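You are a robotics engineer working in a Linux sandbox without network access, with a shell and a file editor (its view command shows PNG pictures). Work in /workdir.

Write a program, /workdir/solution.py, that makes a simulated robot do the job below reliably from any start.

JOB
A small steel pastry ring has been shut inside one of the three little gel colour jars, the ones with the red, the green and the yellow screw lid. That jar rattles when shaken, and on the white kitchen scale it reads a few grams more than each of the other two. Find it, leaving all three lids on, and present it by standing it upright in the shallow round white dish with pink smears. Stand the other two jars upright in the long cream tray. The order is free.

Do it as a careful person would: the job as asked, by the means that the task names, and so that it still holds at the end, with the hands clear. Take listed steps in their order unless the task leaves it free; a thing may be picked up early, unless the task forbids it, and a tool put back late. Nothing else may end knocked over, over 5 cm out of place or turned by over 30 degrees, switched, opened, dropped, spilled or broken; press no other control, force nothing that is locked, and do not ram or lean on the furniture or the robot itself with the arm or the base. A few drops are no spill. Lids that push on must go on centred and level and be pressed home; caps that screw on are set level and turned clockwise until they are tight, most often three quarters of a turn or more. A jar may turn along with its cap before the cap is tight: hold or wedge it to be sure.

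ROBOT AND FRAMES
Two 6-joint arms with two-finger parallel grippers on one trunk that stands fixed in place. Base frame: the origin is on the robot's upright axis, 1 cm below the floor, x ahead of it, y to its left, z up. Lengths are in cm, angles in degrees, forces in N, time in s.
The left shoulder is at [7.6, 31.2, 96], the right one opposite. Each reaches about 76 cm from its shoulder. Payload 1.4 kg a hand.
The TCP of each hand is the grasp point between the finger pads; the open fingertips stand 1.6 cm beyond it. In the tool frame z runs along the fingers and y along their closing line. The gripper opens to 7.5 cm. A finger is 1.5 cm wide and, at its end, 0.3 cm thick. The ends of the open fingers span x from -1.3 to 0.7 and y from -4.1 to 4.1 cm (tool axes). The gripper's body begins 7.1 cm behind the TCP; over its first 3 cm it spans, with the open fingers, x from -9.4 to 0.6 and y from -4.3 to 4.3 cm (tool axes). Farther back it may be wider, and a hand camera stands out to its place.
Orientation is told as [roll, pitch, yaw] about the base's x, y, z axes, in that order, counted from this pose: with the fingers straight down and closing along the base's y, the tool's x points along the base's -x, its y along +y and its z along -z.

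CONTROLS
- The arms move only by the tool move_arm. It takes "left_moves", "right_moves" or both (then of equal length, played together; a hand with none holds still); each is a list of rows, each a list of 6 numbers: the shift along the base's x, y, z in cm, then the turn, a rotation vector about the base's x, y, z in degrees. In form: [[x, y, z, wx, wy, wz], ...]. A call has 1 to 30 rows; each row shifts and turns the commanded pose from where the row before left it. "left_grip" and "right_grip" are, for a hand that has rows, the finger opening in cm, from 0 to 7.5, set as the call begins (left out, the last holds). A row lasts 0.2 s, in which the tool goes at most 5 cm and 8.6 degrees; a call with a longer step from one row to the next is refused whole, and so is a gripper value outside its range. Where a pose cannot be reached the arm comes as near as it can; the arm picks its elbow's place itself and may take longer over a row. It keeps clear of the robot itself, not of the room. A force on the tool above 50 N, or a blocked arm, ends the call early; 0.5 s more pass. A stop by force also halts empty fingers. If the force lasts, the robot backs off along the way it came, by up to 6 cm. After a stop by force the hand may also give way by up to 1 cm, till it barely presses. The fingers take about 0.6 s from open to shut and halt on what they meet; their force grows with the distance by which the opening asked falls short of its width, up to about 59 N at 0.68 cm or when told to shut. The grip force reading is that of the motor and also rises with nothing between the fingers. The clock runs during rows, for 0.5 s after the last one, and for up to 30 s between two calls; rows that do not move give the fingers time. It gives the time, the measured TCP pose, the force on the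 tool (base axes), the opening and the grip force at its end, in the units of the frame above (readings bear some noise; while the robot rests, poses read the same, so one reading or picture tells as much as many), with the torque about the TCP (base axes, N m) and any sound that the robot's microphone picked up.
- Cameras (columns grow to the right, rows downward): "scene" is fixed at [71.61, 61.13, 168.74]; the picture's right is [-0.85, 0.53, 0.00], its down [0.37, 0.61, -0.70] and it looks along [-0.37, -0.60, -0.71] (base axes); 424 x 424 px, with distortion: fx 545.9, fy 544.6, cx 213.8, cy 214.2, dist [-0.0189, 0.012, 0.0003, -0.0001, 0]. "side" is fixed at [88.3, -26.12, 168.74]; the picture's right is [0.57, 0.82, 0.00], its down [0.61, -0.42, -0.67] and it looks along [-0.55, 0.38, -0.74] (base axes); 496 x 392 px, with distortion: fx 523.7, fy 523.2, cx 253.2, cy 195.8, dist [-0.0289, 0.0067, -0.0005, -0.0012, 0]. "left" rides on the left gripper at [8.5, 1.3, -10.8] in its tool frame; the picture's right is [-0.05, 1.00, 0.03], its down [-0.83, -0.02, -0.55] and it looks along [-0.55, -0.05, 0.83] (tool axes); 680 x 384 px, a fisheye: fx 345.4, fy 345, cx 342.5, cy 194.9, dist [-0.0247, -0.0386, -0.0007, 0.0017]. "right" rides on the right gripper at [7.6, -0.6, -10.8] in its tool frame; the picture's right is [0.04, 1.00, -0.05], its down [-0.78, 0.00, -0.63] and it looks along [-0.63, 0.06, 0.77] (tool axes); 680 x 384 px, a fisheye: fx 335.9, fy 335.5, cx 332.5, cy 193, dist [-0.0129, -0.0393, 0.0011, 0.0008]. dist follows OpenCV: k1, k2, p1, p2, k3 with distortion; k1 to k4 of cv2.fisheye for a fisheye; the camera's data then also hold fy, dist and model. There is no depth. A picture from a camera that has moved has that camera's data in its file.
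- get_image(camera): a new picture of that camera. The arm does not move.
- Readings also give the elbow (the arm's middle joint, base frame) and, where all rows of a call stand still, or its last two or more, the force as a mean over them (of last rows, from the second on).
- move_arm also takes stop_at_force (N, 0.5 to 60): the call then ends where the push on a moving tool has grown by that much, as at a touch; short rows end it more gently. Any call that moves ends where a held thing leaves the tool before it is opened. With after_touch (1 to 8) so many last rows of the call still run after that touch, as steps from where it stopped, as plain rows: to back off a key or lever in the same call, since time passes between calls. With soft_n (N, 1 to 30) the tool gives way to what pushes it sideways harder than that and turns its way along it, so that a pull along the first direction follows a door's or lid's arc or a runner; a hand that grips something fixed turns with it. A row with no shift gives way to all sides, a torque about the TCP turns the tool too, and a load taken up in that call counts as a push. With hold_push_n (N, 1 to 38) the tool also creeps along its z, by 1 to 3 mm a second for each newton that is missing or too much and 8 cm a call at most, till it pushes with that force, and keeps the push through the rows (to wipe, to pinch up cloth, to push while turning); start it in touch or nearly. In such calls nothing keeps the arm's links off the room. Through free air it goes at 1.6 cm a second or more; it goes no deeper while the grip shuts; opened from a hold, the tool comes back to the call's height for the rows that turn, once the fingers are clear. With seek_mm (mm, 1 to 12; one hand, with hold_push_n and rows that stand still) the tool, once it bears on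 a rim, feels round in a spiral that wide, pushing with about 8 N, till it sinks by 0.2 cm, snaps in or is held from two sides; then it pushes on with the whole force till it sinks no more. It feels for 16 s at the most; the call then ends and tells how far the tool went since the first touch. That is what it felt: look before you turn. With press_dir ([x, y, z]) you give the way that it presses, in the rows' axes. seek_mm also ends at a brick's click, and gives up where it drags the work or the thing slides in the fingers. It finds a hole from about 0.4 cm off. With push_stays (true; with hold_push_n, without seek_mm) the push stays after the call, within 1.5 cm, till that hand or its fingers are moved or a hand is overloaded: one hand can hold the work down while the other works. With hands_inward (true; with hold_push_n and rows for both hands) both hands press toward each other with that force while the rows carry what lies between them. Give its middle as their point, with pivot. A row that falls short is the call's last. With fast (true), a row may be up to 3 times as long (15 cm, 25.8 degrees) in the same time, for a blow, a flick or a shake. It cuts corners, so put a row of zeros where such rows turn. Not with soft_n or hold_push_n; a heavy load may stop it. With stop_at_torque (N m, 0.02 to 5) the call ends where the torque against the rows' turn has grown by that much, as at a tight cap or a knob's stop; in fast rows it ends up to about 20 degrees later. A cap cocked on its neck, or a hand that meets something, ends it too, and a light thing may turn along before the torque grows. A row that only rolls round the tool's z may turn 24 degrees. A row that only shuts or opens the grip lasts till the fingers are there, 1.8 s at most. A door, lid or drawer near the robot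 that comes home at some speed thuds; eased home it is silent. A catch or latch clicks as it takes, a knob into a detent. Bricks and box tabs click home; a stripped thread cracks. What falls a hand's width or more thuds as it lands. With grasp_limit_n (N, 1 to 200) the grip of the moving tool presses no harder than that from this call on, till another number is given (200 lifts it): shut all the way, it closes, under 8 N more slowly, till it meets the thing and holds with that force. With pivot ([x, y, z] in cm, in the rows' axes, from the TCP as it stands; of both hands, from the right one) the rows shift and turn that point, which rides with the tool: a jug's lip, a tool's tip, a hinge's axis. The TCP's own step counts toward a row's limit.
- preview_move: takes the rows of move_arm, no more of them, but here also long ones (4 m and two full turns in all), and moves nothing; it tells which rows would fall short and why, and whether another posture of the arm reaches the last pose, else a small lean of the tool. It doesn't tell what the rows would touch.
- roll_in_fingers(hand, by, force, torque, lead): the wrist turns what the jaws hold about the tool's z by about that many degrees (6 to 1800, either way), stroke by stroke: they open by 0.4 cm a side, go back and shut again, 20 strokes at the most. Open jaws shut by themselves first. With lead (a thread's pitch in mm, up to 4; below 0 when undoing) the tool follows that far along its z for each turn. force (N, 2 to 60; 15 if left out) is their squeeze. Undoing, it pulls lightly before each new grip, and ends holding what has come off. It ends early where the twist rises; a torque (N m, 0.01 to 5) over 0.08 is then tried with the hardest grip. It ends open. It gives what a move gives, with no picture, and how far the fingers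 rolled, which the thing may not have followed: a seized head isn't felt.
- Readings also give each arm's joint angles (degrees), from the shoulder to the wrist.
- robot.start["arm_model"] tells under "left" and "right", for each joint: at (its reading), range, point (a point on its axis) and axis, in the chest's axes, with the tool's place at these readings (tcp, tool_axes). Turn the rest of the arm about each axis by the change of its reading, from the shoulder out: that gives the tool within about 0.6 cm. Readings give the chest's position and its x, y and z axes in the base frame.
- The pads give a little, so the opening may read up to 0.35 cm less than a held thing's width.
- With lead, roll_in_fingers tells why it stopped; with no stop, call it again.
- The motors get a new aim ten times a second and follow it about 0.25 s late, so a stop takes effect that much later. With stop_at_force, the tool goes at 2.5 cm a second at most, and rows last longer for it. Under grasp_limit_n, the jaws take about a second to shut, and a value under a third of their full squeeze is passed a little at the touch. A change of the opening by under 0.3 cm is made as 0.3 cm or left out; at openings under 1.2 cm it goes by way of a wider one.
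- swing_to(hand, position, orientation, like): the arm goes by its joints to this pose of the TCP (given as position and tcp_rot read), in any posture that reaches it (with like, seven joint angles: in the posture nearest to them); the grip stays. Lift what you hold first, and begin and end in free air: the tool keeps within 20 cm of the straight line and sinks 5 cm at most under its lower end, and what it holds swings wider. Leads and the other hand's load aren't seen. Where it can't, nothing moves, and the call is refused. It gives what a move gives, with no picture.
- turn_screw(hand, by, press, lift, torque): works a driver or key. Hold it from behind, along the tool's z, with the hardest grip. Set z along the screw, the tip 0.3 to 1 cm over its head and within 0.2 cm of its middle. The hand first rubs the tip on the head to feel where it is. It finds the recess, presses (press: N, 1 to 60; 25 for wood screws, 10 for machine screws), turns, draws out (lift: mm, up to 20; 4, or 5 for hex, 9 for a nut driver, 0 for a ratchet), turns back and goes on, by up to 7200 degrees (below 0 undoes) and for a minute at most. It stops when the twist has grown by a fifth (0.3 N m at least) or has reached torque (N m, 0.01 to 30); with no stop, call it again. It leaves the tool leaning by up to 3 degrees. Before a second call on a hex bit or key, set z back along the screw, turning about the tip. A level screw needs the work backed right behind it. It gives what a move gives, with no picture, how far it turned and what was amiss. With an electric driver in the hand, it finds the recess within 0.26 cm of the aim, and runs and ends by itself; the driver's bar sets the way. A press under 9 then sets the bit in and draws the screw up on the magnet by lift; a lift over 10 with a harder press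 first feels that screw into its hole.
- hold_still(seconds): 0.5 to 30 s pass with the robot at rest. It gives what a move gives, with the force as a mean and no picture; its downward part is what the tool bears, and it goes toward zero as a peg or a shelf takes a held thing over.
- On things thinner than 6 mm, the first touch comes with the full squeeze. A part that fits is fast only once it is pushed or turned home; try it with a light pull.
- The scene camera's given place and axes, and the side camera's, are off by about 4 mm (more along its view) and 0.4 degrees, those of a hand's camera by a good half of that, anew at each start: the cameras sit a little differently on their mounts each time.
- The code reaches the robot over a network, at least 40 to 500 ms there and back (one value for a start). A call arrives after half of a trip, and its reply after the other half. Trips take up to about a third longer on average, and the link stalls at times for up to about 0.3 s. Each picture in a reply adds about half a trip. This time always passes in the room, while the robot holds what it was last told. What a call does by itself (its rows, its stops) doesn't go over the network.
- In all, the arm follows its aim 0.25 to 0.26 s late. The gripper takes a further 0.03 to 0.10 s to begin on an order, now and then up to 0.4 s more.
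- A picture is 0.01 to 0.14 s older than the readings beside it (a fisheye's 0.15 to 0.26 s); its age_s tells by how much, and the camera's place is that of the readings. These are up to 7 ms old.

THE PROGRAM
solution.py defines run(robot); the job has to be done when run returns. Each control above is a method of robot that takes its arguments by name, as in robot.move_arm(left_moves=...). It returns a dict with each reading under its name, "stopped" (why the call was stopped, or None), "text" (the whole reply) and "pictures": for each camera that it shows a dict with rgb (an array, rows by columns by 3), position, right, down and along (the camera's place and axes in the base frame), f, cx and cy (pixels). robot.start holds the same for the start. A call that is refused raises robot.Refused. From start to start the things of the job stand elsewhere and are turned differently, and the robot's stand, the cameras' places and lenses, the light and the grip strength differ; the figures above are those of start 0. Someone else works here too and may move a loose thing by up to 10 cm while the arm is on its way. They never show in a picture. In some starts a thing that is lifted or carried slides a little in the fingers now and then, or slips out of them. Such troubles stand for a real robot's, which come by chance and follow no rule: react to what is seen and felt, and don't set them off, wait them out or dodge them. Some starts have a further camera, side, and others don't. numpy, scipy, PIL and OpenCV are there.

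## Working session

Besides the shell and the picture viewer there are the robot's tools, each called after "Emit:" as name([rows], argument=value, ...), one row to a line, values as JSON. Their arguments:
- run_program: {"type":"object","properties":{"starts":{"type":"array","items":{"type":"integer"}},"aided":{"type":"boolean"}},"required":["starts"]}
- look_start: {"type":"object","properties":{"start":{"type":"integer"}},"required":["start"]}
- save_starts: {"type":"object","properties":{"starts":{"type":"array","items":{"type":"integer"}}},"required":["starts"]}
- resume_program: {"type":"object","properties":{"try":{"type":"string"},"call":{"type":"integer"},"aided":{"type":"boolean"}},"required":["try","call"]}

Start 0 reads:
t: 0.0
left_position: [23.69, 46.3, 103.42]
left_tcp_rot: [0.5, 0.0, 0.1]
left_force: [-0.5, -0.2, 0.4]
left_ft_torque: [0.05, 0.0, 0.0]
left_opening: 7.5
left_gripper_force: 0.1
left_joint angles: [-36.1, 1.4, 0.0, 90.8, 87.5, 90.4, -36.0]
left_elbow: [8.11, 31.49, 122.39]
right_position: [30.41, -29.93, 88.38]
right_tcp_rot: [0.4, 0.4, 0.2]
right_force: [-0.2, -0.1, 0.4]
right_ft_torque: [0.0, 0.01, 0.01]
right_opening: 7.5
right_gripper_force: 0.1
right_joint angles: [0.0, 8.1, 0.0, 118.4, 53.9, 89.6, -0.3]
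right_elbow: [11.69, -29.99, 122.11]
chest position: [0.0, -0.0, 95.99]
chest axes: [[1.0, 0.0, 0.0], [0.0, 1.0, 0.0], [0.0, 0.0, 1.0]]
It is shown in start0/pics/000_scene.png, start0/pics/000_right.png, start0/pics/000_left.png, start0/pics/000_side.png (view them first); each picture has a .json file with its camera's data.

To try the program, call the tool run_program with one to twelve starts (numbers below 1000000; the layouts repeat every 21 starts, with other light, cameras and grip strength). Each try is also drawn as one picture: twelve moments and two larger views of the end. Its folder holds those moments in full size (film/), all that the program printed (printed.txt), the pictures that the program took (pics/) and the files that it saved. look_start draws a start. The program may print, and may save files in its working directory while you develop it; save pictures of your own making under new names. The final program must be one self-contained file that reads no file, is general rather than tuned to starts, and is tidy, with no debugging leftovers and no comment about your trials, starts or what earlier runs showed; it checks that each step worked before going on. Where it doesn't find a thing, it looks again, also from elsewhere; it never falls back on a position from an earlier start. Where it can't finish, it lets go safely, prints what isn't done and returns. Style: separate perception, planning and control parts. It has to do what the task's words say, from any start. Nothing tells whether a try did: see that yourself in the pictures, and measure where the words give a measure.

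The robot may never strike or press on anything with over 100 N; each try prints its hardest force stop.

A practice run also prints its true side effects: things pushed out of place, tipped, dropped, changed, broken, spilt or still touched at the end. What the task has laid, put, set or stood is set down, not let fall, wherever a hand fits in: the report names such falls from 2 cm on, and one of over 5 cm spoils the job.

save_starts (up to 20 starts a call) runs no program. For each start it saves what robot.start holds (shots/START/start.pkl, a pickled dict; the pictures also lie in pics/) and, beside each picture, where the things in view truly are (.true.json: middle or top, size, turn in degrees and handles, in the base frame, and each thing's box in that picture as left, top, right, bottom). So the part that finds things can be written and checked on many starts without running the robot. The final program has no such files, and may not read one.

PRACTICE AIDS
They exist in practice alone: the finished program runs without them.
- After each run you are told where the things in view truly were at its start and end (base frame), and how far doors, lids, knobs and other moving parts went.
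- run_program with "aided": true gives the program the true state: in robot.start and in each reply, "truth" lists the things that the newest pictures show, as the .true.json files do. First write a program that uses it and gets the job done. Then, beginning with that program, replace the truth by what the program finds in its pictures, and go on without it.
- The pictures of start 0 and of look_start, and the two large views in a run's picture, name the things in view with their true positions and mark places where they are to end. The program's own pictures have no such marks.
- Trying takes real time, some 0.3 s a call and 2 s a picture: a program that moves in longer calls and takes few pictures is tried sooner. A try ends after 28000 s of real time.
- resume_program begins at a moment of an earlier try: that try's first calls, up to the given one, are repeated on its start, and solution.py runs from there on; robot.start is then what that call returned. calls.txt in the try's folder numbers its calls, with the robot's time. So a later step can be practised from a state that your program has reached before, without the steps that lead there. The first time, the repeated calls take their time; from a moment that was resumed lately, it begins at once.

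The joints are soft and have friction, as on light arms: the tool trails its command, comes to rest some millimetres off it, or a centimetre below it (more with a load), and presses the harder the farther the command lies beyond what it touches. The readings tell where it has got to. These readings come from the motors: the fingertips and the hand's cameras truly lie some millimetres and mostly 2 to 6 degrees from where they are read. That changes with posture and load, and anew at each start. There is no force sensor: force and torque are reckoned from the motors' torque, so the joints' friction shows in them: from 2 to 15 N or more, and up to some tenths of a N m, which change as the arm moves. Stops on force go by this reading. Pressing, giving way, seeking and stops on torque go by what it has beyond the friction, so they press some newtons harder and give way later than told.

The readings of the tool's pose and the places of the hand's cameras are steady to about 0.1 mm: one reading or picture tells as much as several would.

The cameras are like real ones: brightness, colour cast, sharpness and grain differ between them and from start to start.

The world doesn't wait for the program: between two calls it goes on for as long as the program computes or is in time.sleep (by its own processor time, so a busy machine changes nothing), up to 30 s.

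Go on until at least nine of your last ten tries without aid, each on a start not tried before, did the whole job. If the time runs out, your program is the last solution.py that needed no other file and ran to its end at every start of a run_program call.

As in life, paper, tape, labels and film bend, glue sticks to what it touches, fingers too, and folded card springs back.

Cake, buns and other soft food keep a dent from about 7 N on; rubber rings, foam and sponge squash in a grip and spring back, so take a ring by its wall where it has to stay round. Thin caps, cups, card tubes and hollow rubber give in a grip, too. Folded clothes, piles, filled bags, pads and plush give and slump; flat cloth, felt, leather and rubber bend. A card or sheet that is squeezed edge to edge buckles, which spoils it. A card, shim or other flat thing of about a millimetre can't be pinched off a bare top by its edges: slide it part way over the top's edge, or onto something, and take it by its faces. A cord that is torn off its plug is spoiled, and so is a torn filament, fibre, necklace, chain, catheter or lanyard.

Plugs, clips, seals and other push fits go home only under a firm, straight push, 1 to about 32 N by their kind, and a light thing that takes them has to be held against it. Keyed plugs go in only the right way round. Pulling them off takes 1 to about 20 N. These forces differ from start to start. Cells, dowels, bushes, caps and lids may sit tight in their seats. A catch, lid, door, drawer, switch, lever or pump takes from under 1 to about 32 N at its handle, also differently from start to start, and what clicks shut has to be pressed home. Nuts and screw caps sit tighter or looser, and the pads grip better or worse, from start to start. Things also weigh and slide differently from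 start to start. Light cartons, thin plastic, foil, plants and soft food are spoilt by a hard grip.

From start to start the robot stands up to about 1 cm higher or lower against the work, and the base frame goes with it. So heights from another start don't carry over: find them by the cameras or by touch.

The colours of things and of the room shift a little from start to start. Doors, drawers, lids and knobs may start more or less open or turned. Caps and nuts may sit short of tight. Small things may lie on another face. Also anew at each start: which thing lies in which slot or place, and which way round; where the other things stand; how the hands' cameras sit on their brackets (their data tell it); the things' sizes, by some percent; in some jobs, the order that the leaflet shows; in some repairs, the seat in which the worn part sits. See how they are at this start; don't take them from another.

```bash
cd /workdir; ls -laR . | head -50; cat start0/pics/*.json; nproc; free -g; python3 -c "import cv2, scipy, numpy; print(cv2.__version__, scipy.__version__, numpy.__version__)"; pip list 2>/dev/null
```

```text
.:
total 16
drwxr-xr-x  4 agent agent 4096 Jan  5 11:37 .
drwxr-xr-x 22 root  root  4096 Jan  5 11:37 ..
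drwxr-xr-x  2 agent agent 4096 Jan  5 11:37 pics
drwxr-xr-x  3 agent agent 4096 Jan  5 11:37 start0

./pics:
total 8
drwxr-xr-x 2 agent agent 4096 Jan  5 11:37 .
drwxr-xr-x 4 agent agent 4096 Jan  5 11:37 ..

./start0:
total 12
drwxr-xr-x 3 agent agent 4096 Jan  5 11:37 .
drwxr-xr-x 4 agent agent 4096 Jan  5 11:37 ..
drwxr-xr-x 2 agent agent 4096 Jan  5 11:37 pics

./start0/pics:
total 1268
drwxr-xr-x 2 agent agent   4096 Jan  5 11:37 .
drwxr-xr-x 3 agent agent   4096 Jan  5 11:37 ..
-rw-r--r-- 1 agent agent    275 Jan  1  1970 000_left.json
-rw-r--r-- 1 agent agent 354917 Jan  1  1970 000_left.png
-rw-r--r-- 1 agent agent    272 Jan  1  1970 000_right.json
-rw-r--r-- 1 agent agent 335516 Jan  1  1970 000_right.png
-rw-r--r-- 1 agent agent    273 Jan  1  1970 000_scene.json
-rw-r--r-- 1 agent agent 289632 Jan  1  1970 000_scene.png
-rw-r--r-- 1 agent agent    275 Jan  1  1970 000_side.json
-rw-r--r-- 1 agent agent 287008 Jan  1  1970 000_side.png
{"position": [15.15, 47.53, 114.22], "right": [0.0444, 0.9988, -0.0175], "down": [0.8317, -0.0273, 0.5545], "along": [0.5534, -0.0392, -0.832], "f": 345.4, "cx": 342.5, "cy": 194.9, "fy": 345.0, "dist": [-0.0247, -0.0386, -0.0007, 0.0017], "model": "fisheye", "age_s": 0.192}{"position": [22.97, -30.76, 99.31], "right": [-0.0436, 0.9976, 0.0547], "down": [0.7803, -0.0002, 0.6254], "along": [0.6239, 0.07, -0.7784], "f": 335.9, "cx": 332.5, "cy": 193.0, "fy": 335.5, "dist": [-0.0129, -0.0393, 0.0011, 0.0008], "model": "fisheye", "age_s": 0.231}{"position": [71.61, 61.13, 168.74], "right": [-0.8504, 0.5261, 0.0], "down": [0.3749, 0.606, -0.7016], "along": [-0.3691, -0.5967, -0.7126], "f": 545.9, "cx": 213.8, "cy": 214.2, "fy": 544.6, "dist": [-0.0189, 0.012, 0.0003, -0.0001, 0], "model": "radial", "age_s": 0.039}{"position": [88.3,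 -26.12, 168.74], "right": [0.5717, 0.8205, 0.0], "down": [0.6077, -0.4235, -0.6718], "along": [-0.5512, 0.3841, -0.7407], "f": 523.7, "cx": 253.2, "cy": 195.8, "fy": 523.2, "dist": [-0.0289, 0.0067, -0.0005, -0.0012, 0], "model": "radial", "age_s": 0.073}2
               total        used        free      shared  buff/cache   available
Mem:               3           0           3           0           0           3
Swap:              0           0           0
4.12.0 1.16.1 2.3.5
```

View /workdir/start0/pics/000_scene.png

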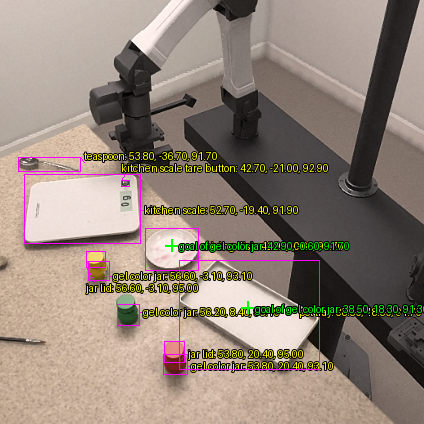

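View /workdir/start0/pics/000_right.png

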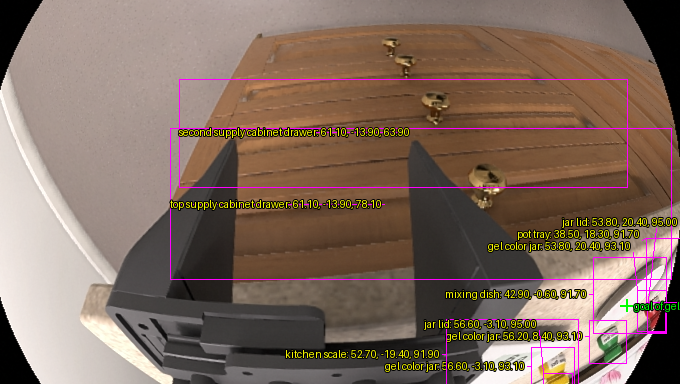

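View /workdir/start0/pics/000_left.png

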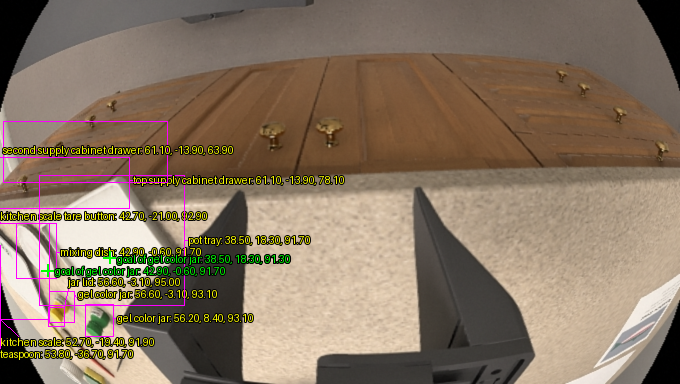

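View /workdir/start0/pics/000_side.png

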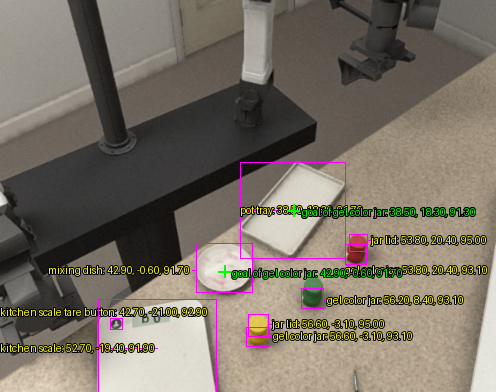

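Emit:
save_starts(starts=[0,1,2,3,4,5,6,7,8,9,10,11,12,13,14,15,16,17,18,19])

```text
shots/0: start.pkl, pics/000_scene.true.json, pics/000_right.true.json, pics/000_left.true.json, pics/000_side.true.json
shots/1: start.pkl, pics/000_scene.true.json, pics/000_right.true.json, pics/000_left.true.json, pics/000_side.true.json
shots/2: start.pkl, pics/000_scene.true.json, pics/000_right.true.json, pics/000_left.true.json, pics/000_side.true.json
shots/3: start.pkl, pics/000_scene.true.json, pics/000_right.true.json, pics/000_left.true.json, pics/000_side.true.json
shots/4: start.pkl, pics/000_scene.true.json, pics/000_right.true.json, pics/000_left.true.json, pics/000_side.true.json
shots/5: start.pkl, pics/000_scene.true.json, pics/000_right.true.json, pics/000_left.true.json, pics/000_side.true.json
shots/6: start.pkl, pics/000_scene.true.json, pics/000_right.true.json, pics/000_left.true.json, pics/000_side.true.json
shots/7: start.pkl, pics/000_scene.true.json, pics/000_right.true.json, pics/000_left.true.json, pics/000_side.true.json
shots/8: start.pkl, pics/000_scene.true.json, pics/000_right.true.json, pics/000_left.true.json, pics/000_side.true.json
shots/9: start.pkl, pics/000_scene.true.json, pics/000_right.true.json, pics/000_left.true.json, pics/000_side.true.json
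shots/10: start.pkl, pics/000_scene.true.json, pics/000_right.true.json, pics/000_left.true.json, pics/000_side.true.json
shots/11: start.pkl, pics/000_scene.true.json, pics/000_right.true.json, pics/000_left.true.json, pics/000_side.true.json
shots/12: start.pkl, pics/000_scene.true.json, pics/000_right.true.json, pics/000_left.true.json, pics/000_side.true.json
shots/13: start.pkl, pics/000_scene.true.json, pics/000_right.true.json, pics/000_left.true.json, pics/000_side.true.json
shots/14: start.pkl, pics/000_scene.true.json, pics/000_right.true.json, pics/000_left.true.json, pics/000_side.true.json
shots/15: start.pkl, pics/000_scene.true.json, pics/000_right.true.json, pics/000_left.true.json, pics/000_side.true.json
shots/16: start.pkl, pics/000_scene.true.json, pics/000_right.true.json, pics/000_left.true.json, pics/000_side.true.json
shots/17: start.pkl, pics/000_scene.true.json, pics/000_right.true.json, pics/000_left.true.json, pics/000_side.true.json
shots/18: start.pkl, pics/000_scene.true.json, pics/000_right.true.json, pics/000_left.true.json, pics/000_side.true.json
shots/19: start.pkl, pics/000_scene.true.json, pics/000_right.true.json, pics/000_left.true.json, pics/000_side.true.json
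```

```bash
cd /workdir; ls; ls shots shots/0 shots/0/pics; cat shots/0/pics/*scene.true.json
```

```text
pics
shots
start0
shots:
0
1
10
11
12
13
14
15
16
17
18
19
2
3
4
5
6
7
8
9

shots/0:
pics
start.pkl

shots/0/pics:
000_left.json
000_left.png
000_left.true.json
000_right.json
000_right.png
000_right.true.json
000_scene.json
000_scene.png
000_scene.true.json
000_side.json
000_side.png
000_side.true.json
{"time_s": 0.0, "things": [{"name": "gel color jar", "centre": [53.8, 20.4, 93.1], "size": [3.6, 3.6, 4.2], "yaw": -72.0, "tilt": 0, "foot_top_z": [91.0, 95.2], "box": [163, 354, 187, 374]}, {"name": "pot tray", "top": [38.5, 18.3, 91.3], "size": [20.0, 10.0], "yaw": 111.0}, {"name": "gel color jar", "centre": [56.6, -3.1, 93.1], "size": [3.6, 3.6, 4.2], "yaw": -100.0, "tilt": 0, "foot_top_z": [91.0, 95.2], "box": [88, 261, 109, 280]}, {"name": "gel color jar", "centre": [56.2, 8.4, 93.1], "size": [3.6, 3.6, 4.2], "yaw": -71.0, "tilt": 0, "foot_top_z": [91.0, 95.2], "box": [117, 304, 139, 325]}, {"name": "mixing dish", "centre": [42.9, -0.6, 91.7], "size": [10.0, 9.8, 1.4], "yaw": -155.0, "tilt": 0, "foot_top_z": [91.0, 92.4], "box": [145, 228, 198, 270]}, {"name": "kitchen scale tare button", "centre": [42.7, -21.0, 92.9], "handles": [[42.7, -21.0, 93.0]], "moves": "slides", "axis": [0.0, 0.0, -1.0], "now": -0.0, "shut_open": [0.0, 0.2], "box": [121, 180, 129, 186]}, {"name": "kitchen scale", "centre": [52.7, -19.4, 91.9], "size": [17.0, 22.0, 1.8], "yaw": -114.0, "tilt": 0, "foot_top_z": [91.0, 92.8], "box": [24, 174, 140, 243]}, {"name": "teaspoon", "centre": [53.8, -36.7, 91.7], "size": [14.0, 2.9, 1.4], "yaw": -41.0, "tilt": 0, "foot_top_z": [91.0, 92.4], "handles": [[52.4, -35.4, 91.7]], "box": [18, 157, 80, 171]}, {"name": "pot tray", "centre": [38.5, 18.3, 91.7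], "size": [21.5, 11.5, 1.4], "yaw": 111.0, "tilt": 0, "foot_top_z": [91.0, 92.4], "box": [179, 260, 319, 369]}, {"name": "top supply cabinet drawer", "centre": [61.1, -13.9, 78.1], "handles": [[38.1, -16.4, 79.8]], "moves": "slides", "axis": [-0.99, -0.11, 0.0], "now": 0.0, "shut_open": [0.0, 47.5]}, {"name": "jar lid", "centre": [56.6, -3.1, 95.0], "size": [3.0, 3.0, 1.1], "yaw": -100.0, "tilt": 0, "foot_top_z": [94.4, 95.5], "box": [86, 251, 105, 267]}, {"name": "jar lid", "centre": [53.8, 20.4, 95.0], "size": [3.0, 3.0, 1.1], "yaw": -72.0, "tilt": 0, "foot_top_z": [94.4, 95.5], "box": [164, 341, 184, 362]}, {"name": "second supply cabinet drawer", "centre": [61.1, -13.9, 63.9], "handles": [[38.1, -16.4, 65.6]], "moves": "slides", "axis": [-0.99, -0.11, 0.0], "now": 0.0, "shut_open": [0.0, 47.5]}]}
```

Emit:
save_starts(starts=[20,21,22,23,24,25,26,27,28,29,30,31,32,33,34,35,36,37,38,39])

```text
shots/20: start.pkl, pics/000_scene.true.json, pics/000_right.true.json, pics/000_left.true.json, pics/000_side.true.json
shots/21: start.pkl, pics/000_scene.true.json, pics/000_right.true.json, pics/000_left.true.json, pics/000_side.true.json
shots/22: start.pkl, pics/000_scene.true.json, pics/000_right.true.json, pics/000_left.true.json, pics/000_side.true.json
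shots/23: start.pkl, pics/000_scene.true.json, pics/000_right.true.json, pics/000_left.true.json, pics/000_side.true.json
shots/24: start.pkl, pics/000_scene.true.json, pics/000_right.true.json, pics/000_left.true.json, pics/000_side.true.json
shots/25: start.pkl, pics/000_scene.true.json, pics/000_right.true.json, pics/000_left.true.json, pics/000_side.true.json
shots/26: start.pkl, pics/000_scene.true.json, pics/000_right.true.json, pics/000_left.true.json, pics/000_side.true.json
shots/27: start.pkl, pics/000_scene.true.json, pics/000_right.true.json, pics/000_left.true.json, pics/000_side.true.json
shots/28: start.pkl, pics/000_scene.true.json, pics/000_right.true.json, pics/000_left.true.json, pics/000_side.true.json
shots/29: start.pkl, pics/000_scene.true.json, pics/000_right.true.json, pics/000_left.true.json, pics/000_side.true.json
shots/30: start.pkl, pics/000_scene.true.json, pics/000_right.true.json, pics/000_left.true.json, pics/000_side.true.json
shots/31: start.pkl, pics/000_scene.true.json, pics/000_right.true.json, pics/000_left.true.json, pics/000_side.true.json
shots/32: start.pkl, pics/000_scene.true.json, pics/000_right.true.json, pics/000_left.true.json, pics/000_side.true.json
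shots/33: start.pkl, pics/000_scene.true.json, pics/000_right.true.json, pics/000_left.true.json, pics/000_side.true.json
shots/34: start.pkl, pics/000_scene.true.json, pics/000_right.true.json, pics/000_left.true.json, pics/000_side.true.json
shots/35: start.pkl, pics/000_scene.true.json, pics/000_right.true.json, pics/000_left.true.json, pics/000_side.true.json
shots/36: start.pkl, pics/000_scene.true.json, pics/000_right.true.json, pics/000_left.true.json, pics/000_side.true.json
shots/37: start.pkl, pics/000_scene.true.json, pics/000_right.true.json, pics/000_left.true.json, pics/000_side.true.json
shots/38: start.pkl, pics/000_scene.true.json, pics/000_right.true.json, pics/000_left.true.json, pics/000_side.true.json
shots/39: start.pkl, pics/000_scene.true.json, pics/000_right.true.json, pics/000_left.true.json, pics/000_side.true.json
```

```bash
cd /workdir; mkdir -p dev; cat > dev/mont.py <<'E'
import pickle, numpy as np, cv2, sys
def load(s): return pickle.load(open(f'/workdir/shots/{s}/start.pkl','rb'))
def montage(ims, cols, out):
    h=max(i.shape[0] for i in ims); w=max(i.shape[1] for i in ims)
    rows=(len(ims)+cols-1)//cols
    M=np.zeros((rows*h,cols*w,3),np.uint8)
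    for k,i in enumerate(ims):
        M[(k//cols)*h:(k//cols)*h+i.shape[0],(k%cols)*w:(k%cols)*w+i.shape[1]]=i
    cv2.imwrite(out,M[:,:,::-1])
if __name__=='__main__':
    d=load(0)
    for k,v in d.items():
        if k!='pictures': print(k,':',v)
    print({k:{a:(b.shape if a=='rgb' else b) for a,b in v.items()} for k,v in d['pictures'].items()})
    for n,ss in enumerate([range(0,9),range(9,20)]):
        ims=[]
        for s in ss:
            im=load(s)['pictures']['scene']['rgb'].copy()
            cv2.putText(im,str(s),(5,20),0,0.7,(255,0,0),2); ims.append(im)
        montage(ims,3 if n==0 else 4,f'/workdir/dev/m{n}.png')
E
python3 dev/mont.py
```

```text
stopped : None
text : t: 0.0
left_position: [23.69, 46.3, 103.42]
left_tcp_rot: [0.5, 0.0, 0.1]
left_force: [-0.5, -0.2, 0.4]
left_ft_torque: [0.05, 0.0, 0.0]
left_opening: 7.5
left_gripper_force: 0.1
left_joint angles: [-36.1, 1.4, 0.0, 90.8, 87.5, 90.4, -36.0]
left_elbow: [8.11, 31.49, 122.39]
right_position: [30.41, -29.93, 88.38]
right_tcp_rot: [0.4, 0.4, 0.2]
right_force: [-0.2, -0.1, 0.4]
right_ft_torque: [0.0, 0.01, 0.01]
right_opening: 7.5
right_gripper_force: 0.1
right_joint angles: [0.0, 8.1, 0.0, 118.4, 53.9, 89.6, -0.3]
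right_elbow: [11.69, -29.99, 122.11]
chest position: [0.0, -0.0, 95.99]
chest axes: [[1.0, 0.0, 0.0], [0.0, 1.0, 0.0], [0.0, 0.0, 1.0]]
t : 0.0
left_position : [23.69, 46.3, 103.42]
left_tcp_rot : [0.5, 0.0, 0.1]
left_force : [-0.5, -0.2, 0.4]
left_ft_torque : [0.05, 0.0, 0.0]
left_opening : 7.5
left_gripper_force : 0.1
left_joint angles : [-36.1, 1.4, 0.0, 90.8, 87.5, 90.4, -36.0]
left_elbow : [8.11, 31.49, 122.39]
right_position : [30.41, -29.93, 88.38]
right_tcp_rot : [0.4, 0.4, 0.2]
right_force : [-0.2, -0.1, 0.4]
right_ft_torque : [0.0, 0.01, 0.01]
right_opening : 7.5
right_gripper_force : 0.1
right_joint angles : [0.0, 8.1, 0.0, 118.4, 53.9, 89.6, -0.3]
right_elbow : [11.69, -29.99, 122.11]
chest position : [0.0, -0.0, 95.99]
chest axes : [[1.0, 0.0, 0.0], [0.0, 1.0, 0.0], [0.0, 0.0, 1.0]]
arm_model : {'left': {'at': [-36.13, 1.37, 0.0, 90.83, 87.53, 90.41, -36.02], 'range': [[-148.0, 173.0], [-88.0, 118.0], [0.0, 0.0], [2.0, 175.0], [-88.0, 88.0], [2.0, 178.0], [-118.0, 118.0]], 'point': [[6.0, 30.0, -4.09], [7.62, 31.18, 0.0], [7.62, 31.18, 0.0], [8.13, 31.55, 26.39], [28.09, 46.12, 31.45], [31.3, 48.47, 24.07], [28.11, 46.17, 20.52]], 'axis': [[0.0, 0.0, -1.0], [-0.5896, 0.8077, 0.0], [0.0, 0.0, 0.0], [-0.5896, 0.8077, 0.0], [-0.5896, 0.8077, 0.0], [0.8077, 0.5896, 0.0047], [0.0004, -0.0086, 1.0]], 'slides': [False, False, False, False, False, False, False], 'tcp': [23.71, 46.28, 7.42], 'tool_axes': [[-1.0, -0.002, 0.0004], [-0.002, 1.0, 0.0086], [-0.0004, 0.0086, -1.0]]}, 'right': {'at': [-0.05, 8.07, 0.0, 118.45, 53.87, 89.57, -0.29], 'range': [[-148.0, 173.0], [-88.0, 118.0], [0.0, 0.0], [2.0, 175.0], [-88.0, 88.0], [2.0, 178.0], [-118.0, 118.0]], 'point': [[6.0, -30.0, -4.09], [8.0, -30.0, 0.0], [8.0, -30.0, 0.0], [11.71, -30.0, 26.14], [34.97, -30.02, 16.38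], [38.87, -30.03, 8.95], [34.89, -30.0, 5.45]], 'axis': [[0.0, 0.0, 1.0], [0.0009, 1.0, 0.0], [0.0, 0.0, 0.0], [0.0009, 1.0, 0.0], [0.0009, 1.0, 0.0], [-1.0, 0.0009, 0.0068], [-0.0068, 0.0075, -1.0]], 'slides': [False, False, False, False, False, False, False], 'tcp': [30.4, -29.92, -7.62], 'tool_axes': [[-1.0, -0.0043, 0.0068], [-0.0042, 1.0, 0.0075], [-0.0068, 0.0075, -1.0]]}}
{'scene': {'position': array([ 71.61,  61.13, 168.74]), 'right': array([-0.8504,  0.5261,  0.    ]), 'down': array([ 0.3749,  0.606 , -0.7016]), 'along': array([-0.3691, -0.5967, -0.7126]), 'f': 545.9, 'cx': 213.8, 'cy': 214.2, 'fy': 544.6, 'dist': array([-0.0189,  0.012 ,  0.0003, -0.0001,  0.    ]), 'model': 'radial', 'age_s': 0.039, 'rgb': (424, 424, 3)}, 'right': {'position': array([ 22.97, -30.76,  99.31]), 'right': array([-0.0436,  0.9976,  0.0547]), 'down': array([ 7.803e-01, -2.000e-04,  6.254e-01]), 'along': array([ 0.6239,  0.07  , -0.7784]), 'f': 335.9, 'cx': 332.5, 'cy': 193.0, 'fy': 335.5, 'dist': array([-0.0129, -0.0393,  0.0011,  0.0008]), 'model': 'fisheye', 'age_s': 0.231, 'rgb': (384, 680, 3)}, 'left': {'position': array([ 15.15,  47.53, 114.22]), 'right': array([ 0.0444,  0.9988, -0.0175]), 'down': array([ 0.8317, -0.0273,  0.5545]), 'along': array([ 0.5534, -0.0392, -0.832 ]), 'f': 345.4, 'cx': 342.5, 'cy': 194.9, 'fy': 345.0, 'dist': array([-0.0247, -0.0386, -0.0007,  0.0017]), 'model': 'fisheye', 'age_s': 0.192, 'rgb': (384, 680, 3)}, 'side': {'position': array([ 88.3 , -26.12, 168.74]), 'right': array([0.5717, 0.8205, 0.    ]), 'down': array([ 0.6077, -0.4235, -0.6718]), 'along': array([-0.5512,  0.3841, -0.7407]), 'f': 523.7, 'cx': 253.2, 'cy': 195.8, 'fy': 523.2, 'dist': array([-0.0289,  0.0067, -0.0005, -0.0012,  0.    ]), 'model': 'radial', 'age_s': 0.073, 'rgb': (392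, 496, 3)}}
```

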